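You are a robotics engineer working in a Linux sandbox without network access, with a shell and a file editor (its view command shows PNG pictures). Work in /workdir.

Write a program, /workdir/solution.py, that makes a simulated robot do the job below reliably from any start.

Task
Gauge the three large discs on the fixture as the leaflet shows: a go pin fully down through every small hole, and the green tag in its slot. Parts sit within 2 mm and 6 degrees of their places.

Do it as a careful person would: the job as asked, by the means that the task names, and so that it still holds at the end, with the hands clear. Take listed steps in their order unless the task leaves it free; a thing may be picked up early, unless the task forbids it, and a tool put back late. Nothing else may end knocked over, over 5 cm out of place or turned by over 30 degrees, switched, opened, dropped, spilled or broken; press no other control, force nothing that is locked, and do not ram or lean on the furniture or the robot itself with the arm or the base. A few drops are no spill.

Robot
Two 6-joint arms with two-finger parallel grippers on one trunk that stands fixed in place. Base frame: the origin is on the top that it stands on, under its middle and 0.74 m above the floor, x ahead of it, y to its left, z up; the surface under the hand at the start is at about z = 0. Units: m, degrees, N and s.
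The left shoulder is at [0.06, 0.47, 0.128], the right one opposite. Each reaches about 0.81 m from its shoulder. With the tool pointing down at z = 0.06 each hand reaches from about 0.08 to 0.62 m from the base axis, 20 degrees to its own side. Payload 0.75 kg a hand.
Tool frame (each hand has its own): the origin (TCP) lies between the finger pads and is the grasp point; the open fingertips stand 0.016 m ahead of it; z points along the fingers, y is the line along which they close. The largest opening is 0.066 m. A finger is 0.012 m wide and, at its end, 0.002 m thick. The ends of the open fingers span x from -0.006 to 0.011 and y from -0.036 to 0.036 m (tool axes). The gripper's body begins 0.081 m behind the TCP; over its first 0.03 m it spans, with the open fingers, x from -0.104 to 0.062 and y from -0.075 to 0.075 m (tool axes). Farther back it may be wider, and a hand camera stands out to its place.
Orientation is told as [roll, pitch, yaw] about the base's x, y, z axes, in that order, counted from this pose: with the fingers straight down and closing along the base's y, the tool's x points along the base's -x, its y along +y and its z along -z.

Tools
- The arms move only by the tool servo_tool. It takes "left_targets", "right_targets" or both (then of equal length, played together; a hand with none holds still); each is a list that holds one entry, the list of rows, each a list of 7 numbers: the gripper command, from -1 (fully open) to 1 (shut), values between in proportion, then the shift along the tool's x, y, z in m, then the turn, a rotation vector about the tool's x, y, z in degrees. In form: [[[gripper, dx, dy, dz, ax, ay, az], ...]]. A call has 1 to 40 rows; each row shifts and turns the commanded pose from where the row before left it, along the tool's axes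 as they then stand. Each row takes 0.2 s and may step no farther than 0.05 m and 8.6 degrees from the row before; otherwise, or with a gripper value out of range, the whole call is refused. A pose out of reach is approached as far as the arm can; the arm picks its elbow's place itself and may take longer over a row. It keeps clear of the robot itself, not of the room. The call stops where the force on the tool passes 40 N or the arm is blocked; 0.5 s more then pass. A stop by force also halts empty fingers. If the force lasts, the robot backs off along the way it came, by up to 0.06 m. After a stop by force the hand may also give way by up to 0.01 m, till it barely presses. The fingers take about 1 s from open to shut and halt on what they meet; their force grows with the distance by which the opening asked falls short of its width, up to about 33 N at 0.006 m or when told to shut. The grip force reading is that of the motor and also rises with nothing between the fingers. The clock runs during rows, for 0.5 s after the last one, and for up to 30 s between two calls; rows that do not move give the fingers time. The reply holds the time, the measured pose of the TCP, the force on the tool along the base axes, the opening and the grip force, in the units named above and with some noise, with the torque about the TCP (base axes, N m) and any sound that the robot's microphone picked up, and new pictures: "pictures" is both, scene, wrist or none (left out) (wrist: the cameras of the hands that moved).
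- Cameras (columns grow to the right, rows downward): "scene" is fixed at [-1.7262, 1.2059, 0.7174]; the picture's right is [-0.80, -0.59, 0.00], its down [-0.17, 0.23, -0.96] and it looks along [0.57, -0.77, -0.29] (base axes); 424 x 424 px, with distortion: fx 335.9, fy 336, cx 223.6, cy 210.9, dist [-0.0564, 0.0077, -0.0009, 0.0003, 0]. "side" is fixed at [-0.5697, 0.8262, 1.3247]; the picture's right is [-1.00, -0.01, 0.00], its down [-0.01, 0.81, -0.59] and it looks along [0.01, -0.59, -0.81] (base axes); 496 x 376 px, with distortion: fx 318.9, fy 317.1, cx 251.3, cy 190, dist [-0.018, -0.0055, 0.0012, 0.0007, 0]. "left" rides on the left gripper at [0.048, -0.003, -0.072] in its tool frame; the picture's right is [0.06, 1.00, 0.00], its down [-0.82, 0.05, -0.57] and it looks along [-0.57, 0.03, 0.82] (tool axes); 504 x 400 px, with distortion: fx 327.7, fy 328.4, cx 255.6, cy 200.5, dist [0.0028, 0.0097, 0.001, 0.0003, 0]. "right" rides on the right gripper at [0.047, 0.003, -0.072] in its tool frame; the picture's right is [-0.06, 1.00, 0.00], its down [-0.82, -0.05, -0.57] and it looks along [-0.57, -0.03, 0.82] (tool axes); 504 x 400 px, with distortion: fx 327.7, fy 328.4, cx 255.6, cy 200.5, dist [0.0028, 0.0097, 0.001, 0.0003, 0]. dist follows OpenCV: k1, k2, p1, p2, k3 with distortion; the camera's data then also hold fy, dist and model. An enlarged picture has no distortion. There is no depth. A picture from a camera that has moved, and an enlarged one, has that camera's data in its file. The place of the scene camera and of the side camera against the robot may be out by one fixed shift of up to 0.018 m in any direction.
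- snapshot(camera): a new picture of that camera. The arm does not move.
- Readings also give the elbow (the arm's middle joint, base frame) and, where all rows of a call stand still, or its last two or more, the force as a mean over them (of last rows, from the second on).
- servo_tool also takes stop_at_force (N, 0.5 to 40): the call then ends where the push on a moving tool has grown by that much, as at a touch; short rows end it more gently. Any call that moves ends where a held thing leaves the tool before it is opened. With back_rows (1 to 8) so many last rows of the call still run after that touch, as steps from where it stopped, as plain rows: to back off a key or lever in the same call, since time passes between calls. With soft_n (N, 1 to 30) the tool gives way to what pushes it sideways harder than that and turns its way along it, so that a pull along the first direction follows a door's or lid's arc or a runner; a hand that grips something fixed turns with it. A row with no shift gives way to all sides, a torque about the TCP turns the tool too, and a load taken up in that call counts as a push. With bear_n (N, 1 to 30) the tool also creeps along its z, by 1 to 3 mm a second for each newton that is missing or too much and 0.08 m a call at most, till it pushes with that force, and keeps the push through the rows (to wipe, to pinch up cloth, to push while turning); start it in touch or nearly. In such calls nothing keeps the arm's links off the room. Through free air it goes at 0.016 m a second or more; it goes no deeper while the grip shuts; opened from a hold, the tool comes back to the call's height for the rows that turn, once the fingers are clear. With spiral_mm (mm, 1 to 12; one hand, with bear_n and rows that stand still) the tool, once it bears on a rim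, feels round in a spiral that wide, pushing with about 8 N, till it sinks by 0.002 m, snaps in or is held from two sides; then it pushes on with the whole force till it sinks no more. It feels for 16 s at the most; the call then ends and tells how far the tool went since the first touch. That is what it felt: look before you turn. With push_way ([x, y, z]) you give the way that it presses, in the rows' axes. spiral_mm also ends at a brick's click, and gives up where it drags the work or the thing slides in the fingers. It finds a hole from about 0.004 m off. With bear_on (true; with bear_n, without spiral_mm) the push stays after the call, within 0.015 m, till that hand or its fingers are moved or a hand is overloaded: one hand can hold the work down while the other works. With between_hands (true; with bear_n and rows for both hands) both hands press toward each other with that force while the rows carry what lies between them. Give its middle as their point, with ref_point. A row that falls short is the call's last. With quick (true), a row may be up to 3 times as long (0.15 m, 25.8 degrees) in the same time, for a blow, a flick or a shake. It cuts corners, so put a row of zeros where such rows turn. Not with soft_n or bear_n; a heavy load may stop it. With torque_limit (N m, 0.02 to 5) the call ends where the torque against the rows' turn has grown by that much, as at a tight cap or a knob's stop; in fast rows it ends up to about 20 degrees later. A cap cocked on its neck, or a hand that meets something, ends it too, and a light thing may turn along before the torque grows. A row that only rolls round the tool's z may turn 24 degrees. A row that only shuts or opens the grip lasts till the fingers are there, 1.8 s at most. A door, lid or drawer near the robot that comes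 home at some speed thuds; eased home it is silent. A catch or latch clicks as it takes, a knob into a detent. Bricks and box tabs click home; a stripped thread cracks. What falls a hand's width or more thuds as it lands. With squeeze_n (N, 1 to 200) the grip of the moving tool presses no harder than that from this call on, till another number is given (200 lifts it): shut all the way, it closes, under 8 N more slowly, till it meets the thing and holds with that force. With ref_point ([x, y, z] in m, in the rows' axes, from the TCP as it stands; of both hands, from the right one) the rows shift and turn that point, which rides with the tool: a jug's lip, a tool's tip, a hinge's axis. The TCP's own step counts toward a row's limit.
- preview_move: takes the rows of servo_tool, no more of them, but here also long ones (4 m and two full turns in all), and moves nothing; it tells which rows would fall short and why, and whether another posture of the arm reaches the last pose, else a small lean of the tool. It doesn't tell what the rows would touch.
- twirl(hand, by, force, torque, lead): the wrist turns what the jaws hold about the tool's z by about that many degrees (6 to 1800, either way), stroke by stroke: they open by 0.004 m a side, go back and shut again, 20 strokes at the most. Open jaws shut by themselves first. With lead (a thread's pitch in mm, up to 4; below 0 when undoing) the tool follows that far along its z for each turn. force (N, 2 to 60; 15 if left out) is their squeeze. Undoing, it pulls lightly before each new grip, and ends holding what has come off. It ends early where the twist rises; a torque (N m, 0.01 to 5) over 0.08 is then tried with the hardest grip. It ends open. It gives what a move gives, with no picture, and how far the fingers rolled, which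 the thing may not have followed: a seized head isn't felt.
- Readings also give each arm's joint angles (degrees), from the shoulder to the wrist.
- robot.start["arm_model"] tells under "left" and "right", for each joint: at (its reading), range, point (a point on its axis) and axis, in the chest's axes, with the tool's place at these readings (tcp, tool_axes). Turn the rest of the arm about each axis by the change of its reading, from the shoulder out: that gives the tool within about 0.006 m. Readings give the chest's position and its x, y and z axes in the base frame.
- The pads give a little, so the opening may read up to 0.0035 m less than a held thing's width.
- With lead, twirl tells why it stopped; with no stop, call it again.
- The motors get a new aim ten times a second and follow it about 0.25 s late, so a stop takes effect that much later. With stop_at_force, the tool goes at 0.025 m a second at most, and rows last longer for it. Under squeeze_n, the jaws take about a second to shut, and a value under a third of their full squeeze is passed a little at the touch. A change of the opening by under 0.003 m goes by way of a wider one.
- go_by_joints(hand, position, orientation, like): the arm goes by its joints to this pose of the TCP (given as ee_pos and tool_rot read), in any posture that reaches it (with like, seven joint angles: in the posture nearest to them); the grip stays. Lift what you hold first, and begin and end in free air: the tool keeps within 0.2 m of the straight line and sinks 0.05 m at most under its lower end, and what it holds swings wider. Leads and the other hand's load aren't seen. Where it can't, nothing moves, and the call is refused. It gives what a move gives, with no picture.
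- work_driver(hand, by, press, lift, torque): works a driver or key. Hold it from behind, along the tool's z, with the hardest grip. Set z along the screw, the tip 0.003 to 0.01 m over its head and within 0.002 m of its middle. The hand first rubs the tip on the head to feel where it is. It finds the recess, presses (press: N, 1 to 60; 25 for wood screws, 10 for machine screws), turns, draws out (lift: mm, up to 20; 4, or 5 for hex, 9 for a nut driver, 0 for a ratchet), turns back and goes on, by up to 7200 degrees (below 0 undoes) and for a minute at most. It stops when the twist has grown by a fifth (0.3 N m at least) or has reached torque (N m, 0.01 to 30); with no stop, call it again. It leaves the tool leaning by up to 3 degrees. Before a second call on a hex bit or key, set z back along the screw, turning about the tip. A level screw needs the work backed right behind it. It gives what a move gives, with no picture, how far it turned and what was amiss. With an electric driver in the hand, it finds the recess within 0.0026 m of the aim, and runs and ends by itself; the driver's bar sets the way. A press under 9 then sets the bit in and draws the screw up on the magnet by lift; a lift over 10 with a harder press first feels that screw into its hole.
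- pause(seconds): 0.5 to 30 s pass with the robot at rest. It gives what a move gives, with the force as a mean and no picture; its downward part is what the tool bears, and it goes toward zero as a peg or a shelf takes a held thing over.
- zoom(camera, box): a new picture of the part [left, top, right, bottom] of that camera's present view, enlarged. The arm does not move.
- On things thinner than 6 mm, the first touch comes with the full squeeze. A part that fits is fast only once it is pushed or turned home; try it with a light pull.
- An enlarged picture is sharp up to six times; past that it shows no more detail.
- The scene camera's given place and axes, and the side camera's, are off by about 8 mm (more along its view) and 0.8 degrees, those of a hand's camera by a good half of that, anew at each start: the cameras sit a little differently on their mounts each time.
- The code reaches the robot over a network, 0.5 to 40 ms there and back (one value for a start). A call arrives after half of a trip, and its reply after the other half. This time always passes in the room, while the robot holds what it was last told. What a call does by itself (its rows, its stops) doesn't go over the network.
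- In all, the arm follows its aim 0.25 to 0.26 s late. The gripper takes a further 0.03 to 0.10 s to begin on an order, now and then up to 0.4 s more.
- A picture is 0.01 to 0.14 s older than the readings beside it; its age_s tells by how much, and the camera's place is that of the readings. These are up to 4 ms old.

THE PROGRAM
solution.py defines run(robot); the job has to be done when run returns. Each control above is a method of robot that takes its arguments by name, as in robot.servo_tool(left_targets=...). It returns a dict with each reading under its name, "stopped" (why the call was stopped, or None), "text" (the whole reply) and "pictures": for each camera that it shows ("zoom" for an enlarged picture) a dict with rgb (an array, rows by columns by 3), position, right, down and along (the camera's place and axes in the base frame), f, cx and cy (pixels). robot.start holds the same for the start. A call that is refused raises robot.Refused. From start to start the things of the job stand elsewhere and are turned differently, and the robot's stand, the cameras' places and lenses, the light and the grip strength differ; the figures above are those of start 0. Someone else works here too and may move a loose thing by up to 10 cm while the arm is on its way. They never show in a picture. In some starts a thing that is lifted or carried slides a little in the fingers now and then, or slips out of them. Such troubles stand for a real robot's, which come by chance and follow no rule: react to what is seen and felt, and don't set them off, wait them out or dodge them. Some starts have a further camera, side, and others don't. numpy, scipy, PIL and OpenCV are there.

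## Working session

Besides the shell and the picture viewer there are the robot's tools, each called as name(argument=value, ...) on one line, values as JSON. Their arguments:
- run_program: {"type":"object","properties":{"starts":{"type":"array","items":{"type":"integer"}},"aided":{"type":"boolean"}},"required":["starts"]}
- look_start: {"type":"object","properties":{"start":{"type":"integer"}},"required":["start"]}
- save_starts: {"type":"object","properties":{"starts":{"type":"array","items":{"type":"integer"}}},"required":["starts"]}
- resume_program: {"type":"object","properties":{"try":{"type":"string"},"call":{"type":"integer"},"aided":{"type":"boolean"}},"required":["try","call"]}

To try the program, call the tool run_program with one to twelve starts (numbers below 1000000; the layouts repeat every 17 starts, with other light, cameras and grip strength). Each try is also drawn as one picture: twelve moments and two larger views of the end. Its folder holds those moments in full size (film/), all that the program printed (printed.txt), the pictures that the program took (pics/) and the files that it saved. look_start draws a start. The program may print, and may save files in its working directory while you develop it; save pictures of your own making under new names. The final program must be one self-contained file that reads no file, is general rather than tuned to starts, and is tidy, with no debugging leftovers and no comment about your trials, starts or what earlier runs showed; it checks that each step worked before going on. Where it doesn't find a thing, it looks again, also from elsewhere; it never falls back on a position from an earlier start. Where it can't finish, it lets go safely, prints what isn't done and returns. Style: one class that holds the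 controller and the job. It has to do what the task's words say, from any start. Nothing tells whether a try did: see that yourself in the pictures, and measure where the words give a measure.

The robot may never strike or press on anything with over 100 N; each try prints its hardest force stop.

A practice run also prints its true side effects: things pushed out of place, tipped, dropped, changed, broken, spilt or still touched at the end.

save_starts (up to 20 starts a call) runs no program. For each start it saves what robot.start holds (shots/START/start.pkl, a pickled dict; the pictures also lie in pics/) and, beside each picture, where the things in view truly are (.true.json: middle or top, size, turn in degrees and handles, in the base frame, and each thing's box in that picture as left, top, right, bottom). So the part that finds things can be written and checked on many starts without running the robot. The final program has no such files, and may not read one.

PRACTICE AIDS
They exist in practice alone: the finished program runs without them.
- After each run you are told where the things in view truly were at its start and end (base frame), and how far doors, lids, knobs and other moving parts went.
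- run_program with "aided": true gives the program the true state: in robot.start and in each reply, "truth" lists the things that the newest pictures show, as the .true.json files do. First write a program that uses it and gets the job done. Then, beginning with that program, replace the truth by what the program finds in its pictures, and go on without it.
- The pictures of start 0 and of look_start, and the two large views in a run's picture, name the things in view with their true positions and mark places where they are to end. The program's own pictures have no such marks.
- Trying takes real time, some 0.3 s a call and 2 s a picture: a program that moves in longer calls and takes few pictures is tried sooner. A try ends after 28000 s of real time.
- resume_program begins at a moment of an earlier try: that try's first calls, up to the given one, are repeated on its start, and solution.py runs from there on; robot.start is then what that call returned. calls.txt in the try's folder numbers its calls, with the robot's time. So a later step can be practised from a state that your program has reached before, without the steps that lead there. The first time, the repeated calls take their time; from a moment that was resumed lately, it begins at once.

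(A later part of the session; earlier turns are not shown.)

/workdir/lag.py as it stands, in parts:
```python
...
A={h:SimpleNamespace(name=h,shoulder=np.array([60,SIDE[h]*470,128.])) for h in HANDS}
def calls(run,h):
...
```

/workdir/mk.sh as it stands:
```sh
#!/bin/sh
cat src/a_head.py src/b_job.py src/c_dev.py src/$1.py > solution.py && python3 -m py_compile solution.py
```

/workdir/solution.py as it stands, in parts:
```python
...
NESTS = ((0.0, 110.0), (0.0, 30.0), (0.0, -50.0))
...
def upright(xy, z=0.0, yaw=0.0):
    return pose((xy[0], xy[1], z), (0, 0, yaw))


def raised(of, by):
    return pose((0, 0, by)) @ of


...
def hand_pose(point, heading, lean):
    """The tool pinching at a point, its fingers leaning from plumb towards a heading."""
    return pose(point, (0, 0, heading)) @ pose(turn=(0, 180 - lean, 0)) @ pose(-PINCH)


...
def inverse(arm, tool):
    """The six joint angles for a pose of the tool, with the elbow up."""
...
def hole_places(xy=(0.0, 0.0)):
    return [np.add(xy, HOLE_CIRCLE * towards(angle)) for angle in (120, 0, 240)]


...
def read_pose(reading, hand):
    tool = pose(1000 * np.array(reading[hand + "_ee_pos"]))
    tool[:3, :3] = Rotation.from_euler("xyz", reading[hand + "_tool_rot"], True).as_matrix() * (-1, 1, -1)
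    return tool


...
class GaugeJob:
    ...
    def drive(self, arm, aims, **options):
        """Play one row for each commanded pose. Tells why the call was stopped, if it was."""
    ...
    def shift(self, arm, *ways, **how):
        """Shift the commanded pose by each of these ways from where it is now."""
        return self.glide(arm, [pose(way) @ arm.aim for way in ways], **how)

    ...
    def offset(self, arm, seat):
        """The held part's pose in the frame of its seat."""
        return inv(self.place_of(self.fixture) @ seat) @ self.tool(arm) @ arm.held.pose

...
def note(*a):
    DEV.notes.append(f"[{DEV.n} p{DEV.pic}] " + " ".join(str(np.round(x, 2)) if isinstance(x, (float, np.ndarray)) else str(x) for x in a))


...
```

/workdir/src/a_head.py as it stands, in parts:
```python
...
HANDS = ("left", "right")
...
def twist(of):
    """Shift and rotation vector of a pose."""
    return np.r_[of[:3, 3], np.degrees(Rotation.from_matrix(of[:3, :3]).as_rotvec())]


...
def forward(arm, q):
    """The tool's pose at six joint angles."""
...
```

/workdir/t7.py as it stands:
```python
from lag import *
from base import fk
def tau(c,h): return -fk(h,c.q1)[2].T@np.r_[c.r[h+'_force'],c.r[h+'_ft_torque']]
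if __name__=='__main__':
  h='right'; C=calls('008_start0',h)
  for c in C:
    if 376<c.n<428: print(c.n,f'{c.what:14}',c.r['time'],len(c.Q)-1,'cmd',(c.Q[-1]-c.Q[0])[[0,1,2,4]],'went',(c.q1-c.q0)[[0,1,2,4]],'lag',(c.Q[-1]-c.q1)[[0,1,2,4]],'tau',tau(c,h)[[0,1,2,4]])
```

```bash
cd /workdir && cat > t8.py <<'EOF'
from t7 import *
for run in ('008_start0','008_start2','008_start4'):
  for h in HANDS:
    C=calls(run,h); T=np.array([tau(c,h) for c in C]); E=np.array([c.Q[-1]-c.q1 for c in C])
    small=np.array([np.abs(c.Q[-1]-c.Q[0]).max()<5 for c in C])[1:]
    dT,dE=np.diff(T,axis=0)[small],np.diff(E,axis=0)[small]
    print(run,h,'kp/deg',(dT*dT).sum(0)/(dT*dE).sum(0),(dT*dE).sum(0)/(dE*dE).sum(0),'sd',dT.std(0),dE.std(0))
kp=np.array([2,4.4,4,1.4,1.5,1.])
for run,h in (('008_start2','right'),):
    for c in calls(run,h)[:75]:
        t=forward(A[h],c.q1+tau(c,h)/kp); a=forward(A[h],c.Q[-1])
        print(c.n,f'{c.what:18}',a[:3,3].round(),t[:3,3]-a[:3,3],twist(t@inv(a))[3:],c.q1+tau(c,h)/kp-c.Q[-1],tau(c,h))
EOF
python3 t8.py
```

```text
008_start0 left kp/deg [ 33.88  10.65  14.09 -12.43  17.44   1.4 ] [ 0.43  5.74  2.33 -0.03  0.69  0.02] sd [0.48 2.53 2.45 0.15 1.27 0.05] [0.13 0.32 0.43 0.26 0.36 0.34]
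008_start0 right kp/deg [18.83  5.62  6.88 11.18 16.03  0.84] [0.26 3.86 3.78 0.03 0.18 0.03] sd [0.32 2.5  2.06 0.13 0.51 0.05] [0.15 0.54 0.4  0.21 0.3  0.32]
008_start2 left kp/deg [  12.3    46.18 -256.78    4.98    6.79    2.08] [ 0.43  2.4  -0.14  0.09  1.04  0.01] sd [0.4  2.41 2.12 0.18 0.96 0.06] [0.17 0.23 0.36 0.27 0.36 0.35]
008_start2 right kp/deg [  9.88  19.52  31.68 -15.5    7.79   1.51] [ 0.41  1.79  0.45 -0.03  0.6   0.02] sd [0.37 1.38 1.39 0.14 0.71 0.05] [0.18 0.23 0.37 0.21 0.33 0.33]
008_start4 left kp/deg [-23.85  16.53 -10.45 -11.31   1.37   8.18] [-0.05  2.   -2.63 -0.04  0.77  0.  ] sd [0.31 2.56 2.04 0.15 0.68 0.05] [0.29 0.45 0.39 0.22 0.66 0.37]
008_start4 right kp/deg [41.93  8.28  8.32  8.38 15.    0.65] [0.3  4.92 2.23 0.03 0.6  0.04] sd [0.57 2.14 2.17 0.14 1.14 0.05] [0.16 0.34 0.5  0.26 0.38 0.3 ]
3 travel/move        [ 217. -409.  198.] [-3.08 -0.88 -3.2 ] [-0.    0.78  0.09] [-0.23 -0.12  0.68  0.28  0.17 -0.32] [-0.13  0.11  2.14 -0.11  0.78 -0.05]
5 travel/move        [ 173. -304.  244.] [-0.48  2.63  0.22] [ 0.69 -0.5   0.14] [ 0.47 -0.18 -0.04  0.07 -0.64  0.34] [ 0.13 -0.13 -1.71  0.13 -0.45  0.03]
7 travel/move        [ 219. -405.  198.] [-3.7  -1.23 -3.53] [-0.34  1.07 -0.03] [-0.02  0.02  0.65  0.07  0.45  0.01] [-0.04  0.28  2.37  0.04  0.8   0.03]
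53 pick/travel/move   [ 166. -298.  121.] [-0.23  1.    1.61] [ 0.21 -0.18 -0.17] [ 0.36 -0.29 -0.12 -0.06 -0.09  0.57] [-0.09  0.5   1.07 -0.15 -0.07  0.05]
55 pick/move          [ 165. -298.   83.] [-1.77  0.26 -0.16] [-0.3  -0.09  0.43] [ 0.74 -0.15  0.01 -0.49 -0.    0.62] [-0.2   0.62  1.63 -0.36  0.1   0.08]
56 pick/settle        [ 166. -298.   83.] [-1.79  0.54 -0.38] [0.09 0.12 0.17] [ 0.36 -0.12  0.19  0.16 -0.06  0.09] [ 0.38  0.77  1.6  -0.28  0.67 -0.04]
57 pick/settle        [ 164. -300.   81.] [-0.57  0.75 -0.02] [0.31 0.03 0.04] [ 0.03 -0.05  0.14  0.43 -0.14 -0.32] [ 0.2   0.77  1.53 -0.36  0.37 -0.05]
59 pick/move          [ 164. -301.   49.] [0.33 1.16 0.14] [ 0.35 -0.16  0.01] [ 0.06  0.05  0.05  0.52 -0.31 -0.47] [ 0.17  0.71  1.26 -0.06 -0.01  0.06]
63 pick/set_fingers   [ 164. -301.   49.] [-0.74  1.45 -0.12] [0.28 0.1  0.27] [ 0.21  0.22  0.01  0.57 -0.11 -0.53] [ 0.37  0.36  0.94 -0.03  0.42  0.  ]
65 pick/shift         [ 164. -301.   74.] [-1.55  1.68  0.15] [0.3  0.35 0.16] [ 0.3   0.14  0.01  0.56  0.03 -0.16] [ 0.26 -0.92 -1.26  0.33  0.43 -0.05]
66 pick/shift         [ 164. -301.  124.] [-0.69 -0.76 -2.03] [ 0.31 -0.07  0.12] [-0.4  -0.19  0.6   0.46 -0.33 -0.89] [-0.18 -0.72 -1.55  0.13 -0.02 -0.  ]
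69 travel/move        [297. 108. 103.] [-0.33  1.09 -4.14] [-1.22  0.03  0.17] [ 0.2   1.31 -1.92 -0.53  1.74  0.17] [ 0.11  2.77  1.89 -0.08  0.45 -0.05]
72 hover/settle       [300. 111.  85.] [ 2.77 -1.95 -3.6 ] [-0.62  0.28 -0.5 ] [-0.27  0.47 -0.36 -0.13  0.55  0.31] [-0.28  1.5   1.18 -0.18  0.47 -0.05]
73 hover/settle       [298. 112.  87.] [3.34 0.61 0.3 ] [ 0.17 -0.33 -0.34] [-0.17  0.25 -0.44 -0.34 -0.11  0.24] [-0.13  0.22 -0.62 -0.06 -0.57 -0.03]
74 hover/settle       [298. 113.  88.] [1.92 2.09 0.86] [ 0.1  -0.22 -0.34] [ 0.01  0.52 -1.07 -0.37  0.34  0.47] [ 0.06  0.7  -0.05 -0.01 -0.23 -0.02]
75 hover/settle       [298. 112.  88.] [-2.63 -0.58 -3.58] [-1.09  0.08  0.19] [ 0.32  0.52 -0.58 -0.5   1.07  0.31] [ 0.59  1.54  1.42  0.04  0.75 -0.04]
78 hover/settle       [297. 113.  87.] [ 1.3  -1.75 -4.03] [-0.71  0.1  -0.55] [-0.05  0.38 -0.12 -0.48  0.4   0.66] [-0.11  1.89  1.26 -0.15  0.37 -0.04]
81 lower/shift        [297. 113.  78.] [ 0.98 -2.52 -5.63] [-1.21  0.24 -0.1 ] [-0.1   0.65 -0.46 -0.33  1.01  0.14] [-0.13  2.67  2.13 -0.04  0.69  0.03]
82 lower/shift        [297. 113.  69.] [-0.64 -2.89 -5.31] [-1.28  0.23 -0.05] [ 0.05  0.45 -0.16 -0.43  0.98  0.27] [ 0.04  2.32  2.42 -0.07  1.1  -0.02]
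83 lower/shift        [297. 113.  60.] [  1.38  -3.98 -10.99] [-1.76  0.36 -0.29] [-0.13  1.06 -0.34 -0.55  1.02  0.38] [-0.4   4.8   3.14 -0.07  0.71  0.04]
86 set_fingers        [297. 113.  60.] [ 0.23 -2.01 -5.55] [-0.99 -0.04 -0.01] [ 0.04  0.49 -0.11 -0.55  0.5   0.22] [ 0.02  2.03  1.49 -0.12  0.38 -0.04]
87 shift              [297. 113. 100.] [ 1.38  0.31 -9.69] [-0.63 -0.15  0.11] [-0.01  0.95 -0.04 -0.34 -0.39 -0.12] [-0.04 -2.83 -1.77  0.02 -0.31  0.02]
90 pick/travel/move   [ 193. -305.  115.] [-0.81 -0.36 -0.24] [-0.16 -0.05 -0.05] [ 0.37 -0.01  0.06 -0.18  0.25  0.44] [ 0.04  0.47  1.36  0.17  0.17 -0.05]
92 pick/move          [ 190. -307.   77.] [-0.   -1.83  0.57] [-0.21 -0.09 -0.24] [ 0.02 -0.32  0.07 -0.07  0.51  0.11] [-0.14  0.81  1.58  0.06  0.1  -0.05]
94 pick/move          [ 189. -308.   46.] [ 0.57 -0.98  1.36] [ 0.07 -0.42 -0.22] [ 0.19 -0.44  0.1  -0.49  0.41  0.62] [ 0.02  0.77  1.35  0.13 -0.01 -0.07]
96 pick/settle        [ 189. -308.   46.] [ 1.01 -0.12  0.38] [ 0.39 -0.28 -0.05] [-0.2  -0.26  0.21 -0.44 -0.36  0.31] [ 0.04  0.78  1.21  0.06  0.15 -0.12]
99 pick/set_fingers   [ 189. -308.   46.] [1.39 0.18 1.01] [ 0.26 -0.46 -0.13] [-0.02 -0.18  0.05 -0.68 -0.07  0.64] [ 0.17  0.53  0.66  0.11  0.13 -0.06]
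101 pick/shift         [ 189. -308.   71.] [ 1.55 -0.1  -0.24] [-0.08 -0.48  0.03] [-0.    0.18  0.09 -0.77 -0.2   0.51] [-0.11 -1.02 -1.39 -0.25  0.21  0.02]
102 pick/shift         [ 189. -308.  121.] [ 1.27 -0.36 -1.32] [-0.23 -0.37 -0.47] [ 0.15  0.39  0.15 -0.71 -0.12  0.99] [-0.12 -0.89 -1.18 -0.16  0.36  0.03]
105 travel/move        [318. 100. 103.] [ 0.26 -1.48 -2.12] [-1.3   0.21 -0.2 ] [ 0.06  0.77 -1.35 -0.58  1.81  0.48] [-0.23  1.89  1.55  0.01  0.51  0.02]
108 hover/settle       [319. 101.  84.] [ 2.23 -3.75 -6.45] [-1.3   0.39 -0.47] [-0.24  0.64 -0.31 -0.38  0.98  0.38] [-0.23  1.78  1.82 -0.26  0.79 -0.1 ]
109 hover/settle       [320. 101.  87.] [ -0.45  -4.07 -10.23] [-1.77  0.48 -0.2 ] [-0.    0.78  0.04 -0.5   0.96  0.37] [ 0.21  1.52  2.22 -0.06  1.5  -0.04]
110 hover/settle       [320. 101.  89.] [ 2.84 -0.41 -2.06] [-0.46 -0.05 -0.43] [-0.14  0.59 -0.79 -0.43  0.57  0.43] [-0.11  1.17  0.48 -0.15  0.07 -0.06]
113 lower/shift        [320. 101.  80.] [-0.43 -3.37 -7.34] [-1.39  0.28 -0.16] [ 0.03  0.52  0.07 -0.52  0.77  0.36] [ 0.18  2.48  2.01 -0.07  0.69 -0.05]
114 lower/shift        [320. 101.  71.] [ 1.59 -4.09 -5.41] [-1.38  0.26 -0.37] [-0.16  0.48 -0.22 -0.57  1.08  0.43] [-0.2   2.6   2.23 -0.13  0.83 -0.01]
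115 lower/shift        [320. 101.  63.] [ 1.22 -2.85 -7.26] [-1.27  0.15 -0.37] [-0.05  0.72 -0.28 -0.67  0.74  0.56] [-0.06  3.53  2.11 -0.06  0.36 -0.02]
118 set_fingers        [320. 101.  63.] [ 2.53 -1.06 -0.9 ] [-0.34 -0.34 -0.04] [-0.13  0.19 -0.24 -0.48  0.21  0.02] [-0.16  1.1   0.36 -0.   -0.19  0.03]
119 shift              [320. 101. 103.] [ -4.37   0.62 -10.65] [-0.97  0.17  0.73] [ 0.42  0.78  0.36 -0.12 -0.16 -0.34] [ 0.91 -3.41 -1.74  0.23  0.01 -0.03]
122 pick/travel/move   [ 165. -263.  119.] [-0.37 -2.11 -1.54] [-1.03  0.34 -0.18] [ 0.12  0.33 -0.15 -0.71  0.69  0.79] [ 0.15  0.55  2.15 -0.08  0.78  0.06]
124 pick/move          [ 163. -269.   81.] [ 0.87 -0.51 -0.03] [ 0.08 -0.15  0.09] [-0.31 -0.05  0.06  0.1  -0.06 -0.5 ] [ 0.    0.82  1.23 -0.02  0.02  0.06]
126 pick/move          [ 163. -271.   49.] [ 0.56 -1.73 -0.6 ] [-0.32 -0.18  0.14] [-0.2  -0.07  0.1  -0.47  0.11 -0.01] [ 0.2   1.08  1.87 -0.03  0.34  0.05]
128 pick/settle        [ 163. -270.   50.] [-0.58 -1.62  1.96] [-0.07 -0.15  0.16] [-0.08 -0.79  0.04 -0.54  0.68  0.33] [ 0.29  0.66  1.55 -0.15  0.7  -0.05]
129 pick/settle        [ 163. -269.   47.] [-1.89 -1.55 -1.02] [-0.44  0.06  0.44] [ 0.28 -0.09  0.19 -0.46  0.25  0.22] [ 0.22  0.82  1.96 -0.31  0.88 -0.1 ]
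130 pick/settle        [ 163. -270.   48.] [0.69 0.27 1.09] [ 0.13 -0.41  0.29] [ 0.04 -0.25 -0.05 -0.26 -0.04 -0.1 ] [-0.1   0.58  0.9  -0.28  0.35 -0.07]
133 pick/set_fingers   [ 163. -270.   48.] [1.19 1.14 1.25] [ 0.11 -0.46  0.36] [ 0.13 -0.06 -0.24 -0.33 -0.08 -0.05] [ 0.05  0.5   0.34 -0.11  0.09 -0.06]
135 pick/shift         [ 163. -270.   73.] [-0.06 -0.35 -1.16] [-0.07 -0.14  0.13] [ 0.07  0.09  0.18 -0.09 -0.3  -0.11] [ 0.1  -1.13 -1.38  0.12  0.13 -0.04]
136 pick/shift         [ 163. -270.  123.] [-1.15  0.92  0.68] [-0.02 -0.02  0.16] [ 0.49 -0.03 -0.13 -0.16  0.06  0.43] [ 0.14 -1.06 -1.51  0.18  0.11 -0.02]
139 travel/move        [296.  86.  99.] [-2.15 -1.85 -6.28] [-1.32  0.08  0.22] [ 0.26  0.56 -0.09 -0.5   0.76  0.13] [ 0.47  2.44  1.85 -0.    0.51 -0.02]
142 hover/settle       [296.  89.  81.] [-3.94 -0.23 -4.57] [-0.99  0.35  0.11] [ 0.38  0.59 -0.41 -0.18  0.85  0.34] [ 0.84  2.04  1.78  0.16  0.73 -0.04]
143 hover/settle       [296.  89.  84.] [ -0.09  -6.07 -13.41] [-2.55  1.13 -0.26] [-0.22  1.38 -0.49 -0.04  1.9   0.13] [0.17 2.97 3.65 0.05 1.95 0.01]
144 hover/settle       [295.  89.  85.] [ 3.47 -1.67 -2.4 ] [-0.92 -0.07 -0.39] [-0.21  0.74 -1.06 -0.53  1.13  0.3 ] [-0.11  1.08  0.88 -0.2   0.43 -0.06]
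145 hover/settle       [295.  89.  85.] [-0.17 -2.94 -8.5 ] [-1.44  0.47 -0.27] [-0.03  0.84 -0.2  -0.25  0.87  0.33] [ 0.21  2.1   2.1  -0.1   0.93 -0.05]
148 hover/settle       [295.  88.  86.] [ 2.11 -2.52 -3.09] [-0.51  0.08 -0.5 ] [-0.21  0.12  0.26 -0.25  0.1   0.35] [-0.1   0.19  0.32 -0.05  0.25  0.01]
149 hover/settle       [295.  91.  89.] [ 4.17 -0.58  0.04] [-0.03 -0.41 -0.41] [-0.24  0.18 -0.31 -0.47 -0.01  0.24] [-0.18  1.05  0.31 -0.13 -0.07 -0.04]
150 hover/settle       [295.  90.  88.] [ 0.73 -0.14 -1.49] [-0.29 -0.26 -0.29] [ 0.08  0.22 -0.15 -0.52  0.08  0.47] [ 0.13  1.37  0.68 -0.07  0.02 -0.05]
151 hover/settle       [295.  90.  87.] [ 0.39 -1.57 -4.75] [-1.07  0.24 -0.17] [-0.01  0.72 -0.64 -0.3   0.99  0.26] [ 0.2   2.1   1.57 -0.06  0.5  -0.05]
152 hover/settle       [295.  89.  86.] [ 3.07 -2.52 -4.55] [-1.02  0.23 -0.56] [-0.27  0.71 -0.64 -0.34  0.94  0.4 ] [-0.13  1.65  1.63 -0.19  0.84 -0.06]
153 hover/settle       [295.  89.  86.] [-0.62 -4.25 -8.76] [-1.73  0.49 -0.11] [-0.02  0.7   0.03 -0.32  1.05  0.19] [ 0.09  1.68  2.15 -0.08  1.25 -0.03]
154 hover/settle       [295.  89.  87.] [ 2.11 -2.09 -3.38] [-0.79 -0.02 -0.37] [-0.13  0.42 -0.28 -0.46  0.56  0.34] [ 0.02  1.43  1.19 -0.13  0.44 -0.05]
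157 hover/settle       [295.  89.  87.] [3.42 3.95 3.71] [ 0.71 -0.62 -0.36] [-0.02  0.45 -1.34 -0.43 -0.02  0.42] [-0.09 -0.47 -1.66 -0.12 -1.36 -0.05]
158 hover/settle       [296.  90.  89.] [ -1.05  -3.87 -10.18] [-1.94  0.48 -0.21] [ 0.08  0.94 -0.19 -0.48  1.2   0.42] [ 0.44  1.87  2.45 -0.01  1.44 -0.07]
159 hover/settle       [296.  89.  89.] [-1.62 -4.35 -9.89] [-1.89  0.55 -0.2 ] [ 0.08  0.74  0.13 -0.38  1.06  0.4 ] [ 0.29  1.67  2.23 -0.06  1.36 -0.07]
162 lower/shift        [296.  89.  80.] [-0.16 -3.34 -6.2 ] [-1.43  0.28 -0.37] [ 0.03  0.58 -0.17 -0.5   1.    0.54] [ 0.14  2.38  2.03 -0.03  0.7  -0.03]
163 lower/shift        [296.  89.  73.] [-0.84 -3.52 -4.86] [-1.36  0.24 -0.29] [ 0.08  0.36 -0.01 -0.51  0.98  0.53] [ 0.25  2.73  2.2  -0.04  0.69 -0.05]
164 lower/shift        [296.  89.  68.] [-1.31 -4.06 -5.46] [-1.45  0.3  -0.26] [ 0.09  0.31  0.17 -0.49  0.96  0.51] [0.33 2.09 2.27 0.09 1.05 0.03]
165 lower/shift        [296.  89.  61.] [ 2.77 -5.96 -9.8 ] [-1.76  0.27 -0.62] [-0.29  0.72  0.2  -0.66  0.78  0.54] [-0.44  4.26  2.87 -0.14  0.63  0.03]
168 set_fingers        [296.  89.  61.] [ 2.48 -1.21 -3.81] [-0.66 -0.23 -0.2 ] [-0.1   0.55 -0.39 -0.57  0.35  0.24] [-0.08  2.32  0.88 -0.02 -0.22  0.01]
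169 shift              [296.  89. 101.] [ 3.74  1.06 -4.57] [-0.22 -0.43 -0.09] [-0.14  0.81 -0.61 -0.47 -0.17 -0.02] [-0.17 -3.17 -2.41 -0.03 -0.7   0.04]
172 travel/move        [ 215. -402.  195.] [-2.99  0.05 -1.99] [0.13 0.73 0.21] [-0.08 -0.11  0.44  0.4   0.31 -0.29] [ 0.16  0.29  2.03  0.1   1.22 -0.01]
219 pick/travel/move   [ 229. -310.  118.] [ 0.84 -0.56 -0.76] [-0.11  0.01 -0.19] [-0.18  0.18  0.03 -0.08 -0.12  0.03] [-0.14  0.69  1.41 -0.02  0.22  0.04]
221 pick/move          [ 227. -316.   81.] [-1.21 -0.53  0.21] [-0.03  0.4  -0.02] [-0.13 -0.11 -0.04  0.36  0.48 -0.28] [-0.07  0.83  1.57  0.02  0.25  0.04]
223 pick/move          [ 227. -316.   50.] [-1.6  -0.84 -0.85] [-0.16  0.12  0.1 ] [ 0.16 -0.14  0.26 -0.1   0.07  0.13] [-0.03  1.09  1.66 -0.06  0.25 -0.02]
225 pick/settle        [ 227. -316.   49.] [-0.09 -0.23  0.97] [ 0.3  -0.13 -0.02] [-0.19 -0.4   0.13  0.31 -0.01 -0.37] [-0.23  0.73  1.29 -0.04  0.51  0.06]
226 pick/settle        [ 227. -317.   48.] [-0.23  0.5   0.59] [ 0.2   0.24 -0.23] [-0.1  -0.04 -0.12  0.43  0.21 -0.14] [-0.09  0.62  0.82  0.05  0.38  0.06]
229 pick/set_fingers   [ 227. -317.   48.] [-2.48 -0.91 -1.42] [0.03 0.62 0.08] [-0.19 -0.03  0.28  0.82  0.21 -0.81] [0.24 0.91 2.04 0.13 0.58 0.01]
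```

```bash
cd /workdir && cat > t8.py <<'EOF'
from t7 import *
for run,a,b in (('008_start4',228,240),('008_start16',13,18)):
  for c in calls(run,'left'):
    if a<c.n<b: print(c.n,f'{c.what:14}',read_pose(c.r,'left')[:3,3],'aim',c.r['aims']['left'][:3,3],c.F,[l for l in c.r['text'].splitlines() if not l.startswith(('left_','right_','chest','time'))])
L=pickle.load(open('runs/008_start2/log.pkl','rb'))['log']
for n in range(108,114): print(n,L[n]['call'][0],[k for k in L[n] if 'left' not in k][:30],L[n].get('time'),L[n].get('right_ee_pos'),[(p['position']*1000,p.get('age_s')) for p in L[n]['pictures'].values()])
print(L[111]['truth'][:2])
EOF
python3 t8.py; sed -n 105,120p runs/008_start2/calls.txt
cat > mkresume.py <<'EOF'
"""mkresume.py RUN CALL EXPERIMENT: solution.py that goes on from that call with the job's state of then"""
import sys, pickle, base64, subprocess
run,n,e=sys.argv[1],int(sys.argv[2]),sys.argv[3]
D=pickle.load(open(f'runs/{run}/log.pkl','rb'))
look=[l for l in D['looks'] if l['call']<=n][-1]; J=look['job']; print('state of call',look['call'])
for a in J['arms']: a.aim=D['log'][n]['aims'][a.name]
subprocess.run(['./mk.sh',e],check=True)
open('solution.py','a').write(f"\n\nimport base64\n_e = experiment\ndef experiment(self):\n    self.__dict__.update(pickle.loads(base64.b64decode({base64.b64encode(pickle.dumps(J))!r})))\n    _e(self)\n")
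EOF
cat > src/e2.py <<'EOF'


def experiment(self):
    left, right = self.arms
    seat = upright(hole_places(NESTS[0])[1], 19.0); r = self.robot
    at = lambda: self.offset(right, seat)[:3, 3]
    def series(tag, n, f):
        P = []
        for k in range(n): f(k); P.append(at())
        note(tag); [note("  ", np.array(P)[:, j].round(1)) for j in range(3)]
    def lift(by, up=6.5):
        q = inverse(right, right.aim); t = read_pose(self.reading, "right")[:2, 3]
        levers = np.array([norm(t - right.shoulder[:2]), norm(t - 1000 * np.array(self.reading["right_elbow"][:2]))])
        q[1:3] -= (self.reading["right_force"][2] + up) * levers / 4200
        a = forward(right, q); self.drive(right, [a] + [raised(a, z) for z in np.linspace(0, by, 3)[1:]])
    series("lift", 5, lambda k: lift(4) if k == 0 else self.shift(right, (0, 0, 5), rest=0))
    self.shift(right, (0, 0, 15), (0, 0, -15), pace=10)
    def p(k): self.reading = r.pause(seconds=0.5)
    series("pause", 14, p)
    series("still", 20, lambda k: self.drive(right, [right.aim]))
    for gain in (0, 0.4, 0.4, 0.8, 0.8):
        lift(30); self.shift(right, (0, 0, 35), (0, 0, -8), pace=10)
        series(f"descend {gain}", 10, lambda k: self.shift(right, (*(-gain * at()[:2]), -3 if at()[2] > 24 else 0), rest=0))
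    series("hold", 20, lambda k: self.shift(right, (*(-0.4 * at()[:2]), 0), rest=0))
    for i, (x, y, hd, ln) in enumerate([(181, 344, -2, 0), (181, 344, -45, 0), (181, 344, -45, 10), (181, 344, -45, 20), (181, 344, -90, 0), (181, 344, -130, 0), (181, 344, -130, 15), (81, 338, -81, 0), (81, 338, -81, -10), (81, 338, -81, 10), (81, 338, -129, 0), (81, 338, -170, 0), (81, 338, -30, 0), (81, 338, -30, -10)]):
        g = hand_pose((x, y, 100), hd, ln); s = twist(inv(left.aim) @ g); d = g[2, :3] * -0.01
        note(x, y, hd, ln, inverse(left, raised(g, -70)), r.preview_move(left_targets=[[[-1, *(s[:3] / 1000).tolist(), *s[3:].tolist()]] + [[-1, *d.tolist(), 0, 0, 0]] * 8])["text"][:260])
EOF
python3 mkresume.py 008_start2 112 e2
```

```text
230 pick/move      [176.4 345.9  44.5] aim [175.   347.99  35.79] [0.5, 0.0, 4.8] ["left hand out of reach, approached as far as the arm can: row 2 (row 2: the arm would meet the robot's body; short by 0.006 m and 0.0 degrees)", "left joints allow a turn about the tool's z of: [100.0, 0.0]"]
232 pick/settle    [177.7 344.1  43.8] aim [174.93 347.88  35.54] [-0.7, -1.6, 1.6] ["left joints allow a turn about the tool's z of: [100.0, 0.0]"]
233 pick/settle    [180.3 342.7  42.2] aim [174.85 348.67  31.11] [0.4, -0.1, 2.7] ["left hand out of reach, approached as far as the arm can: row 6 (row 6: the arm would meet the robot's body; short by 0.005 m and 1.0 degrees)", "left joints allow a turn about the tool's z of: [100.0, 0.0]"]
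234 pick/settle    [179.6 341.2  42.8] aim [173.85 349.68  29.48] [1.3, -1.5, 2.3] ["left joints allow a turn about the tool's z of: [110.0, 0.0]"]
235 pick/settle    [181.1 342.   41.3] aim [173.23 351.01  27.92] [1.3, -1.3, 3.2] ["left joints allow a turn about the tool's z of: [100.0, 0.0]"]
236 pick/settle    [181.1 341.8  41.2] aim [172.07 352.12  26.91] [1.5, -0.9, 2.9] ["left joints allow a turn about the tool's z of: [100.0, 0.0]"]
237 pick/settle    [180.9 341.2  41.4] aim [171.   353.34  26.01] [1.8, -1.5, 2.7] ["left joints allow a turn about the tool's z of: [100.0, 0.0]"]
14 pick/travel/move [ 84.9 333.  111.3] aim [ 85.55 333.03 108.9 ] [0.0, 1.7, 5.7] ["left joints allow a turn about the tool's z of: [130.0, -210.0]"]
16 pick/move      [ 84.7 331.9  99.7] aim [ 84.23 331.93  56.28] [0.2, 0.1, 6.0] ["left hand out of reach, approached as far as the arm can: row 1 (row 1: the arm would meet the robot's body; short by 0.014 m and 0.0 degrees)", "left joints allow a turn about the tool's z of: [10.0, -210.0]"]
17 pick/settle    [ 84.9 330.3  95.9] aim [ 84.27 331.98  56.26] [0.1, -0.5, 7.5] ["left hand out of reach, approached as far as the arm can: row 1 (row 1: the arm would meet the robot's body; short by 0.034 m and 1.0 degrees)", "left joints allow a turn about the tool's z of: [0.0, -110.0]"]
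108 servo_tool ['stopped', 'text', 'time', 'right_ee_pos', 'right_tool_rot', 'right_force', 'right_ft_torque', 'right_gripper_width', 'right_gripper_force', 'right_joint angles', 'right_elbow', "right joints allow a turn about the tool's z of", 'chest position', 'chest axes', 'truth', 'pictures', 'call', 'stack', 'aims'] 119.8 [0.3209, 0.1017, 0.0858] []
109 servo_tool ['stopped', 'text', 'time', 'right_ee_pos', 'right_tool_rot', 'right_force', 'right_ft_torque', 'right_gripper_width', 'right_gripper_force', 'right_joint angles', 'right_elbow', "right joints allow a turn about the tool's z of", 'chest position', 'chest axes', 'truth', 'pictures', 'call', 'stack', 'aims'] 121.8 [0.3229, 0.1016, 0.0857] []
110 servo_tool ['stopped', 'text', 'time', 'right_ee_pos', 'right_tool_rot', 'right_force', 'right_ft_torque', 'right_gripper_width', 'right_gripper_force', 'right_joint angles', 'right_elbow', "right joints allow a turn about the tool's z of", 'chest position', 'chest axes', 'truth', 'pictures', 'call', 'stack', 'aims'] 123.7 [0.322, 0.1017, 0.0904] []
111 snapshot ['stopped', 'text', 'taken', 'truth', 'pictures', 'call', 'stack', 'aims'] None None [(array([292.2,  34. , 135.5]), 0.095)]
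112 zoom ['stopped', 'text', '2.58 times; it has an f, cx and cy of its own', 'truth', 'pictures', 'call', 'stack', 'aims'] None None [(array([292.2,  34. , 135.5]), 0.092)]
113 servo_tool ['stopped', 'text', 'time', 'right_ee_pos', 'right_tool_rot', 'right_force', 'right_ft_torque', 'right_gripper_width', 'right_gripper_force', 'right_joint angles', 'right_elbow', "right joints allow a turn about the tool's z of", 'chest position', 'chest axes', 'truth', 'pictures', 'call', 'stack', 'aims'] 125.5 [0.3217, 0.1009, 0.0825] []
[{'name': 'gauged tag', 'centre': [0.335, 0.277, 0.041], 'size': [0.05, 0.002, 0.056], 'yaw': -78.0, 'tilt': 0, 'foot_top_z': [0.013, 0.069]}, {'name': 'large flange disc', 'centre': [0.246, 0.338, 0.027], 'size': [0.044, 0.044, 0.005], 'yaw': -26.0, 'tilt': 0, 'foot_top_z': [0.024, 0.029]}]
105 117.7 s servo_tool
106 117.7 s snapshot
107 117.7 s zoom
108 119.8 s servo_tool
109 121.8 s servo_tool
110 123.7 s servo_tool
111 123.7 s snapshot
112 123.8 s zoom
113 125.5 s servo_tool
114 127.0 s servo_tool
115 128.6 s servo_tool
116 128.6 s snapshot
117 128.6 s zoom
118 129.9 s servo_tool
119 131.5 s servo_tool
120 131.5 s snapshot
state of call 112
```

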